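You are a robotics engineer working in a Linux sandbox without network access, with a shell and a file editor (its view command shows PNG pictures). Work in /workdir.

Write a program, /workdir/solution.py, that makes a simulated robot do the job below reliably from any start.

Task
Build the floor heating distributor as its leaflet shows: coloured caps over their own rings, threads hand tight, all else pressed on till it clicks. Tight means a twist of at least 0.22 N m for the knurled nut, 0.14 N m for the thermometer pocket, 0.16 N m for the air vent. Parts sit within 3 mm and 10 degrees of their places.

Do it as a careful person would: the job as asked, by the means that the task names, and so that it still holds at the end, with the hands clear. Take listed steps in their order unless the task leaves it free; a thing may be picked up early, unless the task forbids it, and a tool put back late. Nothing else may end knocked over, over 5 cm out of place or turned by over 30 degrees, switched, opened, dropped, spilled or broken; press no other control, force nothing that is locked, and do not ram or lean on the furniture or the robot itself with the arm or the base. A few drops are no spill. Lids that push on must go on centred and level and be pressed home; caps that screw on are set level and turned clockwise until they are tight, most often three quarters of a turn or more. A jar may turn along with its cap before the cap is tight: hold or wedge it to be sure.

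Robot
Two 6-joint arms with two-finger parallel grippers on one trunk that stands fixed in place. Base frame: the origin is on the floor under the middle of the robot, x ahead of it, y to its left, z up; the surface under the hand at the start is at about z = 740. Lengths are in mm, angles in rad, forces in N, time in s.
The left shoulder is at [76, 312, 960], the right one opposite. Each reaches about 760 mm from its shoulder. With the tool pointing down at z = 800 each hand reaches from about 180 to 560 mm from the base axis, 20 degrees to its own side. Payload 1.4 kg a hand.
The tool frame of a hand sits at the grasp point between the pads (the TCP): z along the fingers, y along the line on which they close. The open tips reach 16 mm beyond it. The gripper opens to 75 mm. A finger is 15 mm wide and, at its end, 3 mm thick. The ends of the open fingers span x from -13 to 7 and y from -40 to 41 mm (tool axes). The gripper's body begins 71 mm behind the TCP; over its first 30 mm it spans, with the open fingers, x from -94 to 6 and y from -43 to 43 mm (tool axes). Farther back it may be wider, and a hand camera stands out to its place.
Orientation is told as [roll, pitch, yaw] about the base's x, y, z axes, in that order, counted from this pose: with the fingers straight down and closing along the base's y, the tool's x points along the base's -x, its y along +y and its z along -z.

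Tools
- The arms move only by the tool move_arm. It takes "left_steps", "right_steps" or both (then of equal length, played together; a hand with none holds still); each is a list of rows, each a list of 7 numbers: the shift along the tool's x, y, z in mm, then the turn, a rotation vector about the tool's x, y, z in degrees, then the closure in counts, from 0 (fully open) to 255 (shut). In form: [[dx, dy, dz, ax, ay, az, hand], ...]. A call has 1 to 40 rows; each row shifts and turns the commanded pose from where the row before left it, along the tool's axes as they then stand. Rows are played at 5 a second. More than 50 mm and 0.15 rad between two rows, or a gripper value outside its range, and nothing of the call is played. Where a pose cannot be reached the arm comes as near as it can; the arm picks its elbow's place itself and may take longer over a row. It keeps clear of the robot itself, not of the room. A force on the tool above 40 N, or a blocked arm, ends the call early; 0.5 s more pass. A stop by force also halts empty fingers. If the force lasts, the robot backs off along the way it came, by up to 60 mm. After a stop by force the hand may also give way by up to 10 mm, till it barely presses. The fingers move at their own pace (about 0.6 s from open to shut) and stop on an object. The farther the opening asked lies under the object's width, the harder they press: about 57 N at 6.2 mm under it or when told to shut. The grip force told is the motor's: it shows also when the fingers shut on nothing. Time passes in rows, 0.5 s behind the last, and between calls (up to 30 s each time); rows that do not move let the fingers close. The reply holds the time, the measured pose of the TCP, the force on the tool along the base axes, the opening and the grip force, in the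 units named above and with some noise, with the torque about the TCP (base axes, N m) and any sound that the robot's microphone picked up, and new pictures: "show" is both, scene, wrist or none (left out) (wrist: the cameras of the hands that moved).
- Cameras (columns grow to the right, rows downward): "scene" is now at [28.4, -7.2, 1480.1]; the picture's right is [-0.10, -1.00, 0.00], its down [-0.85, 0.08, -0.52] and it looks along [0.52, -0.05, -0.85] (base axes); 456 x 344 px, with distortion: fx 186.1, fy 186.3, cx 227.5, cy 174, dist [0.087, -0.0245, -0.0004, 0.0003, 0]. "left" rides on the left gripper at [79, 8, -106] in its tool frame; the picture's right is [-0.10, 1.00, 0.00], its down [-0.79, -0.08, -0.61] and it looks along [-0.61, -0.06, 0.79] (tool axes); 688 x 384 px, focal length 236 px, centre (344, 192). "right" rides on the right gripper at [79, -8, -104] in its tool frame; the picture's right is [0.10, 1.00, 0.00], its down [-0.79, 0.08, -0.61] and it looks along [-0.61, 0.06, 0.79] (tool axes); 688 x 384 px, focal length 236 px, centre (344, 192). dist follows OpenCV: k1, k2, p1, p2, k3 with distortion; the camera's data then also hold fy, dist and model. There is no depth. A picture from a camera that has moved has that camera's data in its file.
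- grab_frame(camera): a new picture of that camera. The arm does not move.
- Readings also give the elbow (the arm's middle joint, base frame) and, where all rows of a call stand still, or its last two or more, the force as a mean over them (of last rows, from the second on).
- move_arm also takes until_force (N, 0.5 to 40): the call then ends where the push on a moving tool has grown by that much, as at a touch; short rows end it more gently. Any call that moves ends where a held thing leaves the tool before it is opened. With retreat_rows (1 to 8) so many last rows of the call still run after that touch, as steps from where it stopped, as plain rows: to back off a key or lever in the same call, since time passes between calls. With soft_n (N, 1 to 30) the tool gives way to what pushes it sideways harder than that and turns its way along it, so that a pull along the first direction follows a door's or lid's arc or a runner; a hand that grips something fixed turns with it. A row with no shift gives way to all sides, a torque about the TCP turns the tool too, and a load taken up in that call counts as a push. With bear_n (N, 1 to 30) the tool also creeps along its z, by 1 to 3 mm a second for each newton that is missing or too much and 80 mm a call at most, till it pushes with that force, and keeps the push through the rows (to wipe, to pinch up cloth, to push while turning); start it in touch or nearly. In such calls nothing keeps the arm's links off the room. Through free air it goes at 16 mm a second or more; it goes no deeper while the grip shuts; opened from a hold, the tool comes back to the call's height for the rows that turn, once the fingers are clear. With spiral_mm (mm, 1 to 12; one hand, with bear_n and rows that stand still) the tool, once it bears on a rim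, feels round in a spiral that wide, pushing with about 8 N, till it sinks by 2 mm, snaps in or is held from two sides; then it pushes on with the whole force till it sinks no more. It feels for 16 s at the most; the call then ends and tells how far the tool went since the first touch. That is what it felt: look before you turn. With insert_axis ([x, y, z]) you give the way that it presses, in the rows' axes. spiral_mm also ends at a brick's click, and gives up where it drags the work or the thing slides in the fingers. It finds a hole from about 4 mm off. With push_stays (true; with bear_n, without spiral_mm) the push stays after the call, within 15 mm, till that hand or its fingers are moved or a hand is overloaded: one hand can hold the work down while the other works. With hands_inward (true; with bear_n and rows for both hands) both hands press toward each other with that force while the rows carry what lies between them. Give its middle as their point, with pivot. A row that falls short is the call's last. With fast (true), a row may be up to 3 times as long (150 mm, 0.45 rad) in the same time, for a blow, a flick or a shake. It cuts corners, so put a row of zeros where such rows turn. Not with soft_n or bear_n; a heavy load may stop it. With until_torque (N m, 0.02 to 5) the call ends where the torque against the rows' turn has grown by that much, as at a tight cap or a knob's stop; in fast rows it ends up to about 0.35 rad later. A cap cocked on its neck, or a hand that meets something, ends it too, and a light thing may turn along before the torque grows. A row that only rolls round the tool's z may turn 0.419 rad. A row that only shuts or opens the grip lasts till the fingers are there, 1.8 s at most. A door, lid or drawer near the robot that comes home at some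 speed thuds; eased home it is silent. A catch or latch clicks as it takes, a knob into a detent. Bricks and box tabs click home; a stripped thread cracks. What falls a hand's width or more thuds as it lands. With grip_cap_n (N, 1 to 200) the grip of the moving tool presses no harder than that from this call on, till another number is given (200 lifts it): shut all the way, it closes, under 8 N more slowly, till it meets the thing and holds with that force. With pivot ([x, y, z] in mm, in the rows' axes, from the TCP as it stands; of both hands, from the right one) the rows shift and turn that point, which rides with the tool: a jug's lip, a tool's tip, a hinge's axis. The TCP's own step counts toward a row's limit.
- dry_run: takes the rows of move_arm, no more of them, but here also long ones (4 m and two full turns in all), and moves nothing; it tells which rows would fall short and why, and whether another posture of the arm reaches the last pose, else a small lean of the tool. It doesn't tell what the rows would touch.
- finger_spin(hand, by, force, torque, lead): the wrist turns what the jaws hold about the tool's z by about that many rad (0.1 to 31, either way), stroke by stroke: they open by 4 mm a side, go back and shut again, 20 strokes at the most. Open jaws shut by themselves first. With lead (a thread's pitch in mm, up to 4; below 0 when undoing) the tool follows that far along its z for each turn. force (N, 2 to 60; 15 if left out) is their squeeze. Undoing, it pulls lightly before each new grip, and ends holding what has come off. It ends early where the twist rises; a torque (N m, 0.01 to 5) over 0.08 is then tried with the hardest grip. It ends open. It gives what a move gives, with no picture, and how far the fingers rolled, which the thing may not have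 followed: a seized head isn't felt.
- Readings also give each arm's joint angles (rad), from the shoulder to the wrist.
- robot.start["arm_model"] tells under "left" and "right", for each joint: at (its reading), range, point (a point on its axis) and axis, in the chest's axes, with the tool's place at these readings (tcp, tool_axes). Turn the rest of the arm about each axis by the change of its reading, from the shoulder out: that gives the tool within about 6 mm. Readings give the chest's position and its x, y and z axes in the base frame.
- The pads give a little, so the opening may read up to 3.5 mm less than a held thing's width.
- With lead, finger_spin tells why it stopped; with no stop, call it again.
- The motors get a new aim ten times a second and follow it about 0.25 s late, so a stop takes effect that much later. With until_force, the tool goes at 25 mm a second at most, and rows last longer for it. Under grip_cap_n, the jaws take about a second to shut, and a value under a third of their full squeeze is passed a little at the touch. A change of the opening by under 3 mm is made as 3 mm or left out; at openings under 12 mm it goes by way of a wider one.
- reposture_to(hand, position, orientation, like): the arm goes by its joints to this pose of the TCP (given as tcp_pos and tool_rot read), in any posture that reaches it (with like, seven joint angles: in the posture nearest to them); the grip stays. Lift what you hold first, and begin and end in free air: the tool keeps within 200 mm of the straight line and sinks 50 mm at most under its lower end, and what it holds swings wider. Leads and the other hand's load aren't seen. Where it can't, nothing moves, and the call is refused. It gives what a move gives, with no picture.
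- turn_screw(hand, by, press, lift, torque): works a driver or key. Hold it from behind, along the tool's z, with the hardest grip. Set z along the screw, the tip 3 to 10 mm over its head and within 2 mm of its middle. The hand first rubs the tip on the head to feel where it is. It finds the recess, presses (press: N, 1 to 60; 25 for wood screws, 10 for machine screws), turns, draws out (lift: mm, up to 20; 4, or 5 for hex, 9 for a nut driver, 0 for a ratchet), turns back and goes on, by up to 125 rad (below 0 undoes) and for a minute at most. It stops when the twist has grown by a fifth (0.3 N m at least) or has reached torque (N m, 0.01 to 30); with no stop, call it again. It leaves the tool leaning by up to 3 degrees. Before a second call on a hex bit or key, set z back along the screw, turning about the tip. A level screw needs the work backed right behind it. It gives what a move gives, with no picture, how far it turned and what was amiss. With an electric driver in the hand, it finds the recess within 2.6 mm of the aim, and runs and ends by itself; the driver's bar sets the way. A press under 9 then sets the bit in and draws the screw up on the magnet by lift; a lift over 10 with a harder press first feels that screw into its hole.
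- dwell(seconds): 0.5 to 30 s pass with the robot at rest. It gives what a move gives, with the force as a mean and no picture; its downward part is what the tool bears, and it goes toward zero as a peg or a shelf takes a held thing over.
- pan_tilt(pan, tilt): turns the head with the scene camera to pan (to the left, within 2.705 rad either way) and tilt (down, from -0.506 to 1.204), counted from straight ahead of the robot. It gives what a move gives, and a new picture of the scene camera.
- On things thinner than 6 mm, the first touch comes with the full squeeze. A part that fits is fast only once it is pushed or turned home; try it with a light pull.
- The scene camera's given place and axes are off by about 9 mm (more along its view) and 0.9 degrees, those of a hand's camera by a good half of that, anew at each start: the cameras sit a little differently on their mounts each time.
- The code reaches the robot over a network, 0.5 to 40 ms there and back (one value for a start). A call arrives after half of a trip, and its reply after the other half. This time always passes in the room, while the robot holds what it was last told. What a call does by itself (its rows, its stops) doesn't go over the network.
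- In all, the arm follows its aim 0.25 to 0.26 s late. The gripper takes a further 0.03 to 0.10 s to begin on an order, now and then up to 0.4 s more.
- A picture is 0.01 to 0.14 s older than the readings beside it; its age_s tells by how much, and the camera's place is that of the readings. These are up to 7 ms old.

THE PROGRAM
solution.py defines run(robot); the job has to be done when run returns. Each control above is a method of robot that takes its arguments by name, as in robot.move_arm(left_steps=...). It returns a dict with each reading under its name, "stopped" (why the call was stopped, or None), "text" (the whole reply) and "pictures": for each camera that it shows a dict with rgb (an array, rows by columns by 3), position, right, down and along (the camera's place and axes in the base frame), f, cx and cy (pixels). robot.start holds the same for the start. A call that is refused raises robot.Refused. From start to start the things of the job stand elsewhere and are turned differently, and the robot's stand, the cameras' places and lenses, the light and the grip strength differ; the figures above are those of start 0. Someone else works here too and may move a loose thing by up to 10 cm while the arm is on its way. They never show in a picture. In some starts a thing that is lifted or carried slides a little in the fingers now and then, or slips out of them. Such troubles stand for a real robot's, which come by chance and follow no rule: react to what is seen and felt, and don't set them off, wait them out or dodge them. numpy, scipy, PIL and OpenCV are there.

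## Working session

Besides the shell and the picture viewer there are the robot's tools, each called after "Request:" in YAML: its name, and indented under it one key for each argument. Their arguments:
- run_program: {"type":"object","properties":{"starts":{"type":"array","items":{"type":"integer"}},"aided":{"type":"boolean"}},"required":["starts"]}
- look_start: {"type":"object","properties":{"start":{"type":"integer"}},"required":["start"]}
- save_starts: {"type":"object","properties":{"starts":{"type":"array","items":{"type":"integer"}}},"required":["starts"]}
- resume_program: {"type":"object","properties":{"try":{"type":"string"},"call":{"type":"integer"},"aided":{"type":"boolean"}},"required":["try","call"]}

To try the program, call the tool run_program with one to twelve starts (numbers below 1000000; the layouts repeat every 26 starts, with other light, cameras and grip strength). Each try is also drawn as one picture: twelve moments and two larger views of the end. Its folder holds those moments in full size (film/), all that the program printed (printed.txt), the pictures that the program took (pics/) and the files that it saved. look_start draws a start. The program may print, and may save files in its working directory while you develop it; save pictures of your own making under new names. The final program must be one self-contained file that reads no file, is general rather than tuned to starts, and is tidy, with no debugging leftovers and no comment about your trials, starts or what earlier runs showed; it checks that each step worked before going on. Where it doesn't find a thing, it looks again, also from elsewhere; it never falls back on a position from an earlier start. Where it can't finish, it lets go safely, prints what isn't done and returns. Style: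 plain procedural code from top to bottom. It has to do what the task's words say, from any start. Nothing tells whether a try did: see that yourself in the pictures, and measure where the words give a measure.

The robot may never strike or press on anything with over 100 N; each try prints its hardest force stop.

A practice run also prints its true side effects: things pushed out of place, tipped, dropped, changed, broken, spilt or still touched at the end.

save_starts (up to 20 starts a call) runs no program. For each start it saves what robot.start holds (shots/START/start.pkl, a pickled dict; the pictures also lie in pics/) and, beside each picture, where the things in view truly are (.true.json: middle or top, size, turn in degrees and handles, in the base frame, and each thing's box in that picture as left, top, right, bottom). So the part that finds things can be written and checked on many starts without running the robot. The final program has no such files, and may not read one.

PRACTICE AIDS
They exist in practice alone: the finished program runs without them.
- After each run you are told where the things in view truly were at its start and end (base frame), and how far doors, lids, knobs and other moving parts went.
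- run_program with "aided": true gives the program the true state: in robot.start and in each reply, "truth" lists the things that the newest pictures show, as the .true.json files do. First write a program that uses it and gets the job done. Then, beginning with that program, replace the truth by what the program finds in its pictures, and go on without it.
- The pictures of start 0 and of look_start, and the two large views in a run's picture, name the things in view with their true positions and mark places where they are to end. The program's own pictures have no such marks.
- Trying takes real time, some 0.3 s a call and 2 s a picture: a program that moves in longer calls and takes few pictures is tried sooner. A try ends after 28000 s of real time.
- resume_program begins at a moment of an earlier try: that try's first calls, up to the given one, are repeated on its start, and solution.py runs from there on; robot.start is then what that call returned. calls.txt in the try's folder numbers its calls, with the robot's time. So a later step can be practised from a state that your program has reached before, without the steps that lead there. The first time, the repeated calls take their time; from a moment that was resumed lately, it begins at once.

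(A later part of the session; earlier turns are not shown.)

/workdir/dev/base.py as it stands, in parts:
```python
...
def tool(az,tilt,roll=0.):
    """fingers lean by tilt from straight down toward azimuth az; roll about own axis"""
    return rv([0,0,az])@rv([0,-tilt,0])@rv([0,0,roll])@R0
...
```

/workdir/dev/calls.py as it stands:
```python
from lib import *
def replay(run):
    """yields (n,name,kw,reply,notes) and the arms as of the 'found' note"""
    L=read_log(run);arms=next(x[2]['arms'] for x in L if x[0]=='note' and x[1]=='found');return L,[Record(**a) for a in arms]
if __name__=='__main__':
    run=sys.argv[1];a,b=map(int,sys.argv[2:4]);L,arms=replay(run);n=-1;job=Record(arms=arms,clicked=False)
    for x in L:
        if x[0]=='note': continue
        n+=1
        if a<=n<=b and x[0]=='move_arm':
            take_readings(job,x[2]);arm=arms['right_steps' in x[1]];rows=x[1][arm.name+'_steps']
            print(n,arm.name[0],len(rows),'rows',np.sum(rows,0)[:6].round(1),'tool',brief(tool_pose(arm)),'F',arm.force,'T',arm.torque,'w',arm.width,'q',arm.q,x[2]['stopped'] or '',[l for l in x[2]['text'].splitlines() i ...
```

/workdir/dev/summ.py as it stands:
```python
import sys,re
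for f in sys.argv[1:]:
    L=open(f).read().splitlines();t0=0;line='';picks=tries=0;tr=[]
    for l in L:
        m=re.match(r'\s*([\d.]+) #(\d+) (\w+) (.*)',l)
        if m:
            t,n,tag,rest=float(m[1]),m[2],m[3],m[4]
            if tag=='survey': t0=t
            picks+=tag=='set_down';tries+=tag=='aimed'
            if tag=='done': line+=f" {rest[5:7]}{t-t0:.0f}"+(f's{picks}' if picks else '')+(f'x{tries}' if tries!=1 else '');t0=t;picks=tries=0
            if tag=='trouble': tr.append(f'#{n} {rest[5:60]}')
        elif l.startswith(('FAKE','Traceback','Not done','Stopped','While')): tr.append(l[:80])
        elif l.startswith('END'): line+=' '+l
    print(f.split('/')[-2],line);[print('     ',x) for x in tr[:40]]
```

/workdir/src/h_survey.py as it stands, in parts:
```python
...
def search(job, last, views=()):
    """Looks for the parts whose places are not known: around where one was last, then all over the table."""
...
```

```bash
cd /workdir; grep -n "#8[5-9][0-9] \|#9[0-1][0-9] " runs/021_start44/out.txt | cut -c1-230 | grep -v " look \| travel " | head -50; python3 dev/calls.py 021_start44 862 882 | cut -c1-200
```

```text
446:1635.3 #852 see_hold kind=handle mark=0.74 loose=0.69 slid=False pose=[-264.4 -140.    28.1]t1h-40 d=[-1.2  -0.47 -0.48] a=1.8
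447:1635.3 #852 deliver seat=0.42 place=inf
448:1635.3 #852 put_in kind=handle arm=left tool=[ -4.  218.4  80.8]t160h2
449:1641.8 #854 see_hold kind=handle mark=0.80 loose=0.51 slid=False pose=[ -0.6 219.4  79.7]t1h118 d=[ 0.14 -0.03  0.07] a=0.8
450:1645.0 #857 aimed along=0.36 across=0 mouth=[  0.  218.   69.2] foot=[  1.13 218.68  71.54]
451:1646.7 #858 feel height=63.20 foot=[-0.24  0.35 66.64] force=[2.2 0.3 7.1]
452:1648.0 #859 feel height=58.40 foot=[-0.49 -0.43 65.45] force=[ 1.4  0.1 12.9]
453:1652.5 #861 wriggle was=[ -0.49 217.57  65.45] foot=[ -0.43 219.16  65.94]
454:1653.9 #862 push force=5 read=[-1.9  0.4  7. ] moved=[-0.47  0.49  0.09] lag=[0.16 0.05 1.31 0.3  0.29 0.19] off=[-0.16  0.48 -0.98  0.99 -0.35 -0.18] stop=None clicked=False
455:1655.2 #863 push force=10 read=[ 2.4 -0.1 14.3] moved=[-1.07  0.12 -1.52] lag=[0.12 0.73 0.97 2.17 0.22 0.16] off=[-0.11  0.32 -0.31  0.42 -0.33 -0.14] stop=None clicked=False
456:1656.6 #864 push force=15 read=[-0.4 -0.6 21.1] moved=[-2.08  1.29 -3.51] lag=[0.13 0.81 2.04 2.37 0.12 0.17] off=[-0.23  1.08 -1.36  1.51 -0.29 -0.13] stop=None clicked=False
457:1657.9 #865 push force=19 read=[-3.8 -0.2 24.2] moved=[-3.59  1.49 -5.6 ] lag=[0.06 1.37 2.03 2.46 0.19 0.27] off=[-0.28  1.7  -2.13  2.46 -0.4  -0.23] stop=None clicked=False
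458:1659.2 #866 push force=23 read=[-1.3 -1.  27.3] moved=[ -5.49   2.28 -10.37] lag=[0.16 1.76 1.72 3.16 0.34 0.31] off=[-0.43  2.36 -2.33  2.8  -0.6  -0.26] stop=None clicked=False
459:1660.6 #867 push force=27 read=[-4.4 -0.4 34.7] moved=[ -6.71   1.9  -13.56] lag=[-0.    2.46  1.7   4.22  0.24 -0.19] off=[-0.41  2.67 -2.2   2.77 -0.55  0.25] stop=None clicked=False
460:1662.0 #868 push force=31 read=[-4.6 -0.6 13.2] moved=[ 2.72  1.44 -1.82] lag=[0. 0. 0. 0. 0. 0.] off=[-0.43  1.57 -2.57  1.54 -0.77  0.21] stop=stopped in row 4 (left hand): the force on the tool passed its limit at 40 N (the
462:1664.5 #870 trouble text=a pose was out of reach
464:1669.9 #875 check_seat kind=handle mark=0.16 off=[-3.21  1.57  4.49  0.01  0.04 -0.01]
465:1674.8 #879 check_seat kind=handle mark=0.20 off=[ 1.35 -1.14 -4.29  0.    0.02 -0.02]
467:1674.8 #879 trouble text=the part is not in its seat
468:1686.3 #887 search place=[  0. 218.  10.] views=3 missing=[]
469:1686.3 #887 grasp kind=handle arm=left cost=0.99 awkward=0.32 makeshift=False tool=[ 68.7 223.6  23.3]t149h18 width=59.40 pose=[ 75.6 225.8  -0.5]t1h-158
471:1690.3 #889 see_again kind=handle own=0.86 mark=0.86 was=[ 75.6 225.8  -0.5]t1h-158 pose=[ 77.6 226.3  -1.7]t2h-164 sunk=-1.25
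472:1695.1 #893 close_on miss=[-0.18  0.68 -0.54  0.    0.   -0.  ] force=[ 1.6 -0.5  1. ]
473:1698.3 #896 see_hold kind=handle mark=0.67 loose=0.64 slid=False pose=[ 76.4 225.3  34.2]t1h-73 d=[-0.7  -0.35 -0.27] a=1.8
474:1698.3 #896 deliver seat=0.57 place=inf
475:1698.3 #896 put_in kind=handle arm=left tool=[ -8.7 218.4  82. ]t142h-1
476:1701.2 #898 see_hold kind=handle mark=0.79 loose=0.75 slid=False pose=[ -0.6 217.6  81.6]t2h12 d=[ 0.09 -0.08 -0.21] a=1.8
477:1704.3 #901 aimed along=-0.75 across=0 mouth=[  0.  218.   69.2] foot=[ -0.53 217.8   72.4 ]
478:1706.1 #902 feel height=63.20 foot=[ 3.31 -0.27 67.9 ] force=[-5.3  0.6  6.7]
479:1708.1 #905 see_hold kind=handle mark=0.81 loose=0.76 slid=False pose=[ -0.5 219.5  78.9]t0h7 d=[ 0.1  -0.01 -0.17] a=0.1
480:1711.2 #908 aimed along=-1.84 across=0 mouth=[  0.  218.   69.2] foot=[ -1.71 218.27  71.86]
481:1713.0 #909 feel height=63.20 foot=[ 0.08 -0.45 64.59] force=[0.9 0.6 0.4]
482:1714.3 #910 feel height=58.40 foot=[ 0.78 -0.61 60.58] force=[2.9 0.  2.2]
483:1715.9 #911 push force=5 read=[0.5 0.  3.5] moved=[-0.8  -0.37 -1.51] lag=[-0.01  0.42  0.29  4.14  0.04 -0.1 ] off=[ 0.02  0.11  0.11 -0.05 -0.04  0.09] stop=None clicked=False
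484:1717.4 #912 push force=10 read=[3.3 0.5 6.3] moved=[-3.24  1.09 -4.08] lag=[ 0.19  0.92  0.25  8.29  0.17 -0.05] off=[-0.19  0.13  0.54 -0.11 -0.17  0.04] stop=None clicked=False
485:1719.2 #913 push force=15 read=[ 4.1  0.8 16.4] moved=[-6.69  1.5  -8.83] lag=[ 0.09  1.43  0.43 12.76  0.3  -0.01] off=[-0.27  0.27  1.3  -0.5  -0.3  -0.01] stop=None clicked=False
486:1720.7 #914 push force=19 read=[ 5.9 -0.8 20.5] moved=[ -8.16   1.59 -10.76] lag=[ 0.11  2.14  0.59 17.03  0.57 -0.02] off=[-0.37  0.12  2.21 -1.5  -0.57 -0.  ] stop=None clicked=False
487:1722.3 #915 heard: snap
488:1722.3 #915 push force=23 read=[ 8.6 -1.5 21.4] moved=[-10.52   1.54 -17.72] lag=[-0.05  1.78  1.3  20.93  0.37 -0.09] off=[-0.3   0.76  2.73 -2.13 -0.37  0.06] stop=None clicked=True
489:1727.5 #919 check_seat kind=handle mark=0.85 off=[ 1.84 -0.24 -0.77 -0.01 -0.04  0.  ]
490:1727.5 #919 done kind=handle
862 l 4 rows [ 7.9  0.1 -2.3 -0.   2.2 -0. ] tool [ -4.5 219.5  87.1]t161h1 F [-1.9  0.4  7. ] T [-0.04  0.06 -0.01] w 59.1 q [0.   0.91 1.07 0.78 1.59 0.02]  ["left joints allow a turn about the tool
863 l 4 rows [10.2 -0.1  3.8  0.   2.2  0. ] tool [ -5.1 219.1  85.5]t161h1 F [ 2.4 -0.1 14.3] T [-0.03  0.03  0.01] w 59.1 q [0.   0.9  1.08 0.77 1.59 0.02]  ["left joints allow a turn about the tool
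864 l 4 rows [ 9.7  0.9  5.2 -0.   2.2 -0.1] tool [ -6.1 220.3  83.5]t162h2 F [-0.4 -0.6 21.1] T [-0.1   0.02  0.  ] w 59.1 q [-0.    0.92  1.06  0.79  1.59  0.02]  ["left joints allow a turn about th
865 l 4 rows [ 4.9  0.9  5.5 -0.   1.4 -0.1] tool [ -7.7 220.5  81.4]t163h2 F [-3.8 -0.2 24.2] T [-0.06 -0.02 -0.02] w 59.1 q [-0.    0.93  1.05  0.81  1.59  0.02]  ["left joints allow a turn about th
866 l 4 rows [ 6.   0.3  5.4 -0.   1.6 -0. ] tool [ -9.6 221.2  76.6]t164h1 F [-1.3 -1.  27.3] T [-0.06 -0.11 -0.01] w 59.1 q [-0.    0.94  1.04  0.81  1.59  0.02]  ["left joints allow a turn about th
867 l 4 rows [ 9.5  1.2  7.  -0.   2.1 -0.1] tool [-10.8 220.9  73.5]t164h1 F [-4.4 -0.4 34.7] T [-0.06 -0.15  0.01] w 59.1 q [-0.    0.95  1.04  0.81  1.59  0.03]  ["left joints allow a turn about th
868 l 4 rows [ 8.3 -0.2  3.4  0.   1.8  0. ] tool [ -1.4 220.4  85.2]t161h0 F [-4.6 -0.6 13.2] T [ 0.01  0.12 -0.04] w 59.1 q [-0.    0.93  1.04  0.79  1.58  0.03] stopped in row 4 (left hand): the fo
869 l 3 rows [ 4.1 -1.5  2.3 -0.6 -0.6  0.6] tool [ -2.  218.6  84.5]t160h1 F [-0.1  0.  18.5] T [-0.13  0.19 -0.01] w 59.1 q [0.   0.9  1.1  0.74 1.59 0.02]  ["left joints allow a turn about the tool
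870 l 2 rows [0. 0. 0. 0. 0. 0.] tool [ -0.7 219.   85.5]t160h1 F [-2.5 -0.7  0.2] T [-0.02 -0.01  0.02] w 73.1 q [0.   0.9  1.09 0.74 1.59 0.02]  ["left hand out of reach, approached as far as the ar
871 l 2 rows [0. 0. 0. 0. 0. 0.] tool [ -0.7 219.   85.5]t160h1 F [-2.4 -0.1  0.3] T [-0.01 -0.01 -0.01] w 73.1 q [0.   0.9  1.09 0.74 1.59 0.02]  ["left joints allow a turn about the tool's z of: [2.
872 l 5 rows [-15.7   0.5 -36.7   0.    0.    0. ] tool [-14.6 219.6 106.3]t160h1 F [-0.2  0.5 -0.9] T [ 0.03 -0.03  0.01] w 73.1 q [-0.    0.82  1.15  0.77  1.59  0.02]  ["left joints allow a turn ab
873 l 5 rows [ 8.7 -0.1 11.3  0.2  1.9  0.6] tool [-17.  220.1  94.9]t162h1 F [-4.3  1.   0.7] T [ 0.02 -0.01  0.05] w 73.1 q [-0.    0.85  1.13  0.78  1.59  0.01]  ["left joints allow a turn about th
874 l 4 rows [-17.9  -1.2 -11.6   0.2  -0.   -0. ] tool [ -5.8 218.9 112.3]t162h1 F [0.  0.8 0.5] T [-0.02 -0.03  0.02] w 73.1 q [0.   0.9  0.98 0.89 1.59 0.01]  ["left joints allow a turn about the t
876 l 9 rows [ 43.    7.8 -95.6  -0.1  -0.9  -0. ] tool [-80.8 222.4 181.9]t162h-0 F [ 2.2 -0.9  0.8] T [0.01 0.02 0.01] w 73.1 q [-0.01  0.52  1.35  0.9   1.58  0.01]  ["left joints allow a turn abou
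878 l 8 rows [ 22.1 -40.4   2.2  -9.3  -9.9 -23.5] tool [-92.4 179.7 168. ]t152h25 F [ 2.  -0.4  0.3] T [-0.06  0.04 -0.02] w 73.1 q [0.14 0.36 1.66 0.63 1.84 0.53]  ["left joints allow a turn about t
880 l 2 rows [0. 0. 0. 0. 0. 0.] tool [-92.5 179.7 168. ]t152h25 F [ 2.6  0.1 -0.1] T [-0.01  0.   -0.03] w 73.1 q [0.14 0.36 1.66 0.63 1.84 0.53]  ["left joints allow a turn about the tool's z of: [2
881 l 5 rows [-21.3  -0.9 -33.8  -0.    0.    0. ] tool [-92.6 180.  208.9]t151h25 F [ 0.1  0.4 -0.5] T [-0.04 -0.04 -0.01] w 73.1 q [0.14 0.34 1.53 0.78 1.85 0.53]  ["left joints allow a turn about t
882 l 8 rows [ -4.8 -15.   88.7  -5.3  19.5 -13.9] tool [-48.9 184.8 138.7]t171h41 F [-8.1  0.4 -1.5] T [0.   0.   0.03] w 73.1 q [0.05 0.86 0.94 1.17 1.69 0.75]  ["left joints allow a turn about the 
```

```bash
cd /workdir; python3 dev/summ.py runs/021_*/out.txt | cut -c1-330; python3 dev/p11.py 021 | head -60
```

```text
021_start36  in61 in31 in70s1 in69s1 nu214x2 nu208 nu205 nu203s1 re36 ye34 gr33 bl31 po250s1 ve207s1 di63x3 ti55 ha92s1x5 END 1931.8 real 6754 cpu 73
021_start37  in50 in31 in42 in40 nu181 nu202x2 nu197 nu174x2 re42 ye35 gr44 bl36 po183 ve156 di90s1 ti48 ha71s1 END 1694.3 real 6118 cpu 60
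021_start38  in46 in30 in34 in37 nu179 nu207 nu228 nu162 re42 ye40 gr43 bl36 po209s1 ve162 di100x9 ti90s1 ha143s1x6 END 1861.4 real 6821 cpu 65
      #906 the part is not where it was
021_start39  in51 in40 in30 in70s1 nu229x2 nu216 nu220 nu172x2 re41 ye53x3 gr42 bl32 po204s1 ve180s1 di45 ti89s1 ha69s1 END 1856.0 real 6753 cpu 69
      #168 the part is not where it was
      #426 the jaws closed to 28 mm on a part of 34 mm
      #429 stopped in row 2 (right hand): the force on the tool pa
      While lifting the right hand: stopped in row 3 (right hand): the force on the to
      #445 the jaws closed to 27 mm on a part of 34 mm
021_start40  in48 in31 in34 in36 nu233x5 nu234 nu216 nu157x2 re42 ye58x2 gr39x2 bl36 po210s1 ve189s1 di64x4 ti55 ha68s1 END 1822.2 real 6633 cpu 61
021_start41  in92 in33 in34 in40 nu195s1 nu223s1 nu212 nu200 re44 ye37 gr43 bl42 po213s1 ve169 di45 ti53 ha71s1 END 1819.6 real 6341 cpu 66
      #58 the part has left the fingers
      #74 the part has left the fingers
021_start42  in52 in35 in149x9 in74s1 nu193 nu260 nu194s1 nu187s1 re42 ye43 gr36 bl30 po201s1 ve190s1 di46 ti62x2 ha73s1 END 1937.4 real 6494 cpu 82
      #173 the part is not in its seat
      #347 stopped in row 5 (right hand): the held thing left the 
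      #365 stopped in row 5 (right hand): the held thing left the 
      #383 stopped in row 6 (right hand): the held thing left the 
021_start44  in56 in32 in33 in85s1 nu150 nu168 nu182 nu180x3 re44 ye35 gr36 bl48 po204s1 ve168x3 di44 ti55 ha139s1x3 END 1731.6 real 5991 cpu 75
      #131 the part has left the fingers
      #870 a pose was out of reach
      #879 the part is not in its seat
021_start45  in53 in41 in52 in71s1 nu209 nu199 nu200 nu196 re37 ye63 gr33 bl31 po208s1 ve189s1 di44 ti50 ha69s1 END 1815.8 real 6522 cpu 68
      #448 stopped in row 5 (right hand): the held thing left the 
      #568 the part is not where it was
021_start46  in56 in34 in32 in79x7 nu198 nu218 nu173 nu172 re38 ye46 gr37 bl30 po202s1 ve166 di61x3 ti49 ha73s1 END 1735.7 real 6024 cpu 67
021_start47  in52 in35 in35 in37 nu186 nu248x4 nu210 nu180 re44 ye32 gr40 bl34 po206s1 ve156 di90s1 ti98s1x3 ha73s1 END 1826.5 real 6254 cpu 67
021_start49  END 70.7 real 224 cpu 10
      Stopped: the distributor is not found.
      Not done: insert, insert, insert, insert, nut, nut, nut, nut, red, yellow, green
0.42 0.5 11 err 0.88 ez 1.09 first 3 ok 0.33
0.5 0.6 13 err 0.75 ez 1.10 first 4 ok 0.50
0.6 0.8 85 err 1.35 ez 1.46 first 62 ok 0.87
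0.8 3 142 err 0.81 ez 0.95 first 120 ok 0.92
1 189 167
2 24 10
3 14 7
4 8 3
5 6 2
6 4 1
7 3 2
8 2 1
9 1 1
10 0 0
tilt 110 122 18 ok 0.83 a ok -1.98 a fail [-1.7 -2.4 -2.2]
tilt 122 128 31 ok 0.81 a ok -1.76 a fail [-2.1 -1.2 -2.2 -1.6 -1.8 -2.2]
tilt 128 134 44 ok 0.91 a ok -1.51 a fail [-1.2 -1.7 -1.5 15. ]
tilt 134 140 37 ok 0.95 a ok -1.23 a fail [-0.3 -0.2]
tilt 140 146 33 ok 0.94 a ok -0.74 a fail [ 0.  -0.5]
tilt 146 181 26 ok 0.81 a ok -0.15 a fail [ 0.4  0.6  1.2 -0.4 -1.1]
a -9 -2 31 26 | later 24 10
a -2 -1.5 40 35 | later 10 7
a -1.5 -1 52 49 | later 6 3
a -1 -0.5 28 27 | later 4 2
a -0.5 0 22 19 | later 6 2
a 0 0.5 10 8 | later 3 1
a 0.5 1 2 1 | later 2 1
a 1 9 3 2 | later 2 1
```

```bash
cd /workdir; cat > dev/p13.py <<'E'
import sys,re,glob
for f in sorted(sum([glob.glob(f'/workdir/runs/{n}_*/out.txt') for n in sys.argv[1:]],[])):
    L=open(f).read().splitlines();kind=None
    for i,l in enumerate(L):
        m=re.search(r'put_in kind=(\w+)',l)
        if m: kind=m.group(1);tool=l.split('tool=')[1]
        if ' wriggle ' in l:
            nxt=[]
            for x in L[i+1:i+30]:
                w=x.split()
                if len(w)>2 and w[2] in('push',): nxt.append(w[3].split('=')[1]+('C' if 'clicked=True' in x else ''))
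                elif len(w)>2 and w[2] in('done','trouble','aimed','check_seat','put_in'):
                    nxt.append(w[2]+(re.search(r' mark=\S+',x).group(0) if w[2]=='check_seat' else ''))
                    if w[2]!='check_seat':break
            print(f.split('/')[-2],kind,tool.split(']')[1],re.sub(' +',' ',l.split('wriggle')[1]),' '.join(nxt))
E
python3 dev/p13.py 018 019 020 021 | cut -c1-200
```

```text
018_start12 vent t119h20  was=[ 1.31 -155.21 51. ] foot=[ 0.5 -154.2 49.82] check_seat mark=0.54 check_seat mark=0.53 check_seat mark=0.38 done
018_start14 pocket t143h-16  was=[ -0. 156.19 47.01] foot=[ 0.25 155.98 32.36] check_seat mark=1.12 check_seat mark=1.12 check_seat mark=1.06 done
018_start14 dial t150h-14  was=[ -2.07 157.65 46.08] foot=[ -2.82 156.29 44.24] 5 10 15C check_seat mark=0.63 done
018_start18 handle t119h3  was=[ 1.56 216.45 62.23] foot=[ 0.6 217.38 61.83] 5 10 15 19 23 27 31 35 -4 check_seat mark=0.85 done
018_start19 dial t131h-27  was=[ 0.36 155.19 56.02] foot=[ -0.54 154.11 47.43] 5 10 15 19 23C check_seat mark=0.34 done
018_start2 dial t156h-9  was=[ 0.4 154.69 55.24] foot=[ -0.21 154.29 46.4 ] 5 10 15 19C check_seat mark=0.65 done
018_start3 dial t120h-25  was=[ 2.13 153.99 57.01] foot=[ 3.58 154.25 48.36] 5 10 15 19 23 27 31 35 check_seat mark=0.49 done
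018_start3 handle t124h-1  was=[ 1.05 217.49 61.47] foot=[ 0.94 217.7 61.91] 5 10 15C check_seat mark=0.81 done
018_start4 nut t138h-10  was=[ 2.22 92.79 68.57] foot=[ 2.42 92.79 68.57] aimed
018_start5 insert t119h-25  was=[ 1.87 29.93 61.75] foot=[-0.54 30.42 45.18] 6 check_seat mark=0.61 done
019_start1 dial t144h-13  was=[ 0.41 154.4 55.54] foot=[ 0.2 154.59 47.81] 5 10 15 19 23C check_seat mark=0.50 done
019_start11 dial t149h-13  was=[ 0.48 154.95 50.08] foot=[ 0.8 154.94 47.46] 5 10 15 19 23C check_seat mark=0.64 done
019_start12 handle t148h1  was=[ 1.33 217.43 61.49] foot=[ 2.03 218.84 60. ] 5 10C check_seat mark=0.87 done
019_start13 handle t134h1  was=[ -0.14 218.18 62.23] foot=[ 0.89 218.76 61.86] 5 10 15 19 23 27C check_seat mark=0.77 done
019_start14 handle t139h3  was=[ 0.22 218.38 63.33] foot=[ 0.42 217.81 62.14] 5 10 15 19 23 27 check_seat mark=0.80 check_seat mark=0.83 5 10 15 19C check_seat mark=0.87 done
019_start14 dial t144h-5  was=[ -0.02 155.24 46.54] foot=[ 0.69 156.45 45.48] 5 10 15C check_seat mark=0.46 done
019_start18 handle t161h2  was=[ 0.76 217.23 65. ] foot=[ 1.95 217.64 60.25] 5 10 15 19C check_seat mark=0.86 done
019_start3 dial t120h-24  was=[ 2.55 154.34 56.56] foot=[ 2.12 154.37 48.48] 5 10 15 19 23 check_seat mark=0.48 check_seat mark=0.40 5 10 15 19 23C check_seat mark=0.45 done
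020_start26 insert t119h-26  was=[ 0.19 92.61 65.44] foot=[-1.04 93.76 44.6 ] 6 check_seat mark=0.75 done
020_start26 insert t119h-30  was=[ 1.09 30.94 65.66] foot=[-1.86 31.14 44.94] 6 check_seat mark=0.73 done
020_start26 nut t130h-25  was=[ 0.14 93.68 67.44] foot=[-0.98 94.02 63.09] check_seat mark=0.40 check_seat mark=0.46 check_seat mark=0.38 done
020_start26 nut t132h15  was=[ -0.32 -92.99 65.97] foot=[ -0.71 -93.31 63.92] check_seat mark=0.55 check_seat mark=0.54 check_seat mark=0.47 done
020_start26 pocket t125h-20  was=[ 0.02 155.74 33.19] foot=[ 1.3 153.91 32.24] check_seat mark=0.97 check_seat mark=0.81 check_seat mark=0.88 done
020_start26 dial t127h-19  was=[ 0.77 154.41 56.58] foot=[ 1.21 156.46 47.18] 5 10 15 19 23C check_seat mark=0.40 done
020_start27 insert t119h-35  was=[ -0.05 -93.06 48.02] foot=[ -0.21 -94.26 48.23] put_in
020_start27 dial t144h-15  was=[ 1.42 155.05 55.91] foot=[ 0.62 154.03 48.19] 5 10 15 19 23C check_seat mark=0.61 done
020_start28 dial t156h-12  was=[ 0.64 154.41 55.38] foot=[ 0.45 155.11 47.45] 5 10 15 19 23C check_seat mark=0.57 done
020_start29 dial t123h-21  was=[ 2.1 154.62 61.99] foot=[ 1.81 154.84 53.81] 5 10 15 19 23C check_seat mark=0.43 done
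020_start30 dial t138h-5  was=[ 0.7 154.27 55.06] foot=[ 0.53 153.4 47.44] 5 10 15 19C check_seat mark=0.47 done
020_start31 insert t126h15  was=[ -0.4 -92.66 65.26] foot=[ -0.34 -94.25 45.59] 6 check_seat mark=0.77 done
020_start31 dial t132h-15  was=[ -0.82 155.39 55.17] foot=[ -1.37 155.07 46.49] 5 10 15 19C check_seat mark=0.40 done
020_start32 green t130h-15  was=[ -0.53 -31.57 94.66] foot=[ 0.34 -31.41 93.44] 5 10 15 19C check_seat mark=0.94 done
020_start32 dial t151h-10  was=[ -0.77 156.1 55.12] foot=[ -0.72 154.89 47.93] 5 10 15 19C check_seat mark=0.47 done
020_start33 yellow t131h25  was=[ -0.3 30.97 101.51] foot=[-0.04 29.7 93.03] 5 10 15C check_seat mark=0.94 done
020_start33 dial t138h-20  was=[ 0.92 154.22 55.46] foot=[ 0.66 154.59 46.89] 5 10 15 19 23 27C check_seat mark=0.39 done
020_start33 handle t137h-1  was=[ 1.1 217.99 61.94] foot=[ 1.29 216.29 61.43] 5 10 15C check_seat mark=0.76 done
020_start34 nut t128h-25  was=[ 0.4 92.61 65.79] foot=[ 0.13 92.72 64.23] check_seat mark=0.29 check_seat mark=0.40 check_seat mark=0.52 check_seat mark=0.43 done
020_start34 pocket t126h-19  was=[ 1.39 154.59 45.3 ] foot=[ -0.94 154.24 31.53] check_seat mark=0.55 check_seat mark=0.83 check_seat mark=0.84 done
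020_start34 dial t129h-20  was=[ -0.94 154. 55.6 ] foot=[ -1.29 154.14 47.57] 5 10 15 19C check_seat mark=0.42 done
020_start35 nut t132h25  was=[ 1.74 30.96 68.65] foot=[ 2.07 30.63 68.34] aimed
020_start35 dial t145h-21  was=[ 0.65 154.96 56.33] foot=[ 0.1 154.27 47.23] 5 10 15 19C check_seat mark=0.56 done
020_start51 nut t138h20  was=[ -0.01 -93.02 67.31] foot=[ 1.56 -92.75 68.3 ] aimed
020_start51 dial t150h-16  was=[ 1.59 153.47 65.62] foot=[ -4.09 155.39 48.53] 5 check_seat mark=0.10 check_seat mark=0.09 trouble
020_start51 dial t145h-11  was=[ 0.79 155.71 49.44] foot=[ 0.63 155.66 46.94] 5 10 15 19C check_seat mark=0.48 done
021_start36 dial t118h-25  was=[ 1.32 153.98 56.41] foot=[ 1.61 152.69 48.96] 5 10 15 19 23C check_seat mark=0.35 done
021_start37 nut t132h35  was=[ 2.07 31.79 68.57] foot=[ 1.54 32.57 68.64] aimed
021_start37 nut t144h25  was=[ 0.79 -92.54 68.24] foot=[ 1.91 -92.74 67.99] aimed
021_start37 pocket t128h-14  was=[ 0.13 155.3 35.13] foot=[ -0.17 153.47 31.94] check_seat mark=0.83 check_seat mark=1.07 check_seat mark=1.13 done
021_start37 dial t130h-10  was=[ 1.81 153.83 56.34] foot=[ 1.76 155.12 46.59] 5 10 15 19 23 27C check_seat mark=0.30 check_seat mark=0.52 done
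021_start38 insert t119h-30  was=[ 1.44 -93.4 65.77] foot=[ -1.76 -90.88 44.31] 6 check_seat mark=0.65 done
021_start38 yellow t129h-20  was=[ 1.82 30.94 98.19] foot=[ 1.44 29.66 93.39] 5 10 15C check_seat mark=0.91 done
021_start38 dial t151h-11  was=[ 1.25 153.36 55.52] foot=[ 1.23 154.41 47.05] 5 10 15 19C check_seat mark=0.61 done
021_start38 handle t150h2  was=[ 2.46 218.26 65.3 ] foot=[ 1.31 217.49 59.72] 5 10 15C check_seat mark=0.80 done
021_start39 nut t138h25  was=[ 0.83 31.13 67.26] foot=[-1.15 30.27 62.97] check_seat mark=0.59 check_seat mark=0.50 check_seat mark=0.73
021_start39 nut t144h20  was=[ 0.52 -30.9 67.27] foot=[ -1.45 -31.01 62.84] check_seat mark=0.60 check_seat mark=0.59 trouble
021_start39 nut t144h15  was=[ 0.39 -92.82 67.4 ] foot=[ -1.28 -94.84 62.9 ] check_seat mark=0.63 check_seat mark=0.69 check_seat mark=0.57 done
021_start39 dial t138h-20  was=[ 0.01 154.85 56.21] foot=[ 0.67 154.82 48.05] 5 10 15 19C check_seat mark=0.49 done
021_start40 nut t126h35  was=[-0.71 93.29 67.9 ] foot=[ 0.22 91.98 67.39] aimed
021_start40 nut t129h30  was=[-0.03 31.72 68.46] foot=[-1.8 30.59 63.07] check_seat mark=0.49 check_seat mark=0.37
021_start40 nut t132h25  was=[ -0.1 -30.41 65.74] foot=[ -0.48 -29.97 64.34] check_seat mark=0.49 check_seat mark=0.59 check_seat mark=0.75 done
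021_start40 yellow t128h30  was=[ 0.2 30.49 95.95] foot=[ 0.59 31.37 92.42] 5 10 15 19C check_seat mark=0.96 done
021_start40 dial t150h-14  was=[ 1. 155.96 55.69] foot=[ -0.14 154.25 46.18] 5 10 15 19C check_seat mark=0.62 done
021_start41 insert t126h-30  was=[ -0.29 -91.48 65.65] foot=[ -0.88 -92.34 46.26] 6 check_seat mark=0.77 done
021_start41 nut t126h30  was=[ 1.26 -31.43 68.69] foot=[ -2.05 -30.47 63.65] check_seat mark=0.53 check_seat mark=0.45 check_seat mark=0.55
021_start41 nut t132h25  was=[ 1.04 -93.25 68.63] foot=[ -1.85 -92.21 64.16] check_seat mark=0.53 check_seat mark=0.64 check_seat mark=0.71 done
021_start41 green t131h-20  was=[ 0.37 -29.39 94.88] foot=[ -0.01 -31.47 92.99] 5 10 15 19C check_seat mark=0.92 done
021_start41 dial t150h-5  was=[ 0.61 155.37 55.67] foot=[ -0. 153.48 47.98] 5 10 15 19C check_seat mark=0.62 done
021_start42 insert t132h-39  was=[ -0.48 -31.02 52.75] foot=[ -9.15 -27.18 42.81] 6 check_seat mark=0.28 check_seat mark=0.27 trouble
021_start42 nut t144h25  was=[-0.12 30.3 68.14] foot=[-0.42 29.35 63.58] check_seat mark=0.63 check_seat mark=0.65 check_seat mark=0.70 done
021_start42 dial t151h-19  was=[ 0.44 154.98 50.34] foot=[ 0.64 154.35 47.82] 5 10 15 19 23C check_seat mark=0.62 done
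021_start44 dial t151h-6  was=[ 0.98 155.75 55.48] foot=[ 0.69 155.66 46.38] 5 10 15 19C check_seat mark=0.66 done
021_start44 handle t160h2  was=[ -0.49 217.57 65.45] foot=[ -0.43 219.16 65.94] 5 10 15 19 23 27 31 trouble
021_start45 dial t138h-26  was=[ -0.57 154.96 56.94] foot=[ -0.15 155.25 47.66] 5 10 15 19C check_seat mark=0.49 done
021_start46 insert t120h-40  was=[ -1.65 -91.74 65.27] foot=[ -3.77 -89.89 43.1 ] 6 check_seat mark=0.69 done
021_start46 nut t151h20  was=[ 0.8 -31.06 67.74] foot=[ -0.95 -30.87 63.94] check_seat mark=0.71 check_seat mark=0.58 check_seat mark=0.48 done
021_start46 dial t151h-18  was=[ -0.17 155.28 50.56] foot=[ 0.04 155.44 47.37] 5 10 15 19 23C check_seat mark=0.46 done
021_start47 nut t126h35  was=[ 0.16 30.98 67.26] foot=[ 0.48 31.75 67.64] aimed
021_start47 dial t130h-10  was=[ 0.41 154.99 56.87] foot=[ 0.65 154.72 47.7 ] 5 10 15 19 23 27C check_seat mark=0.31 check_seat mark=0.55 done
```

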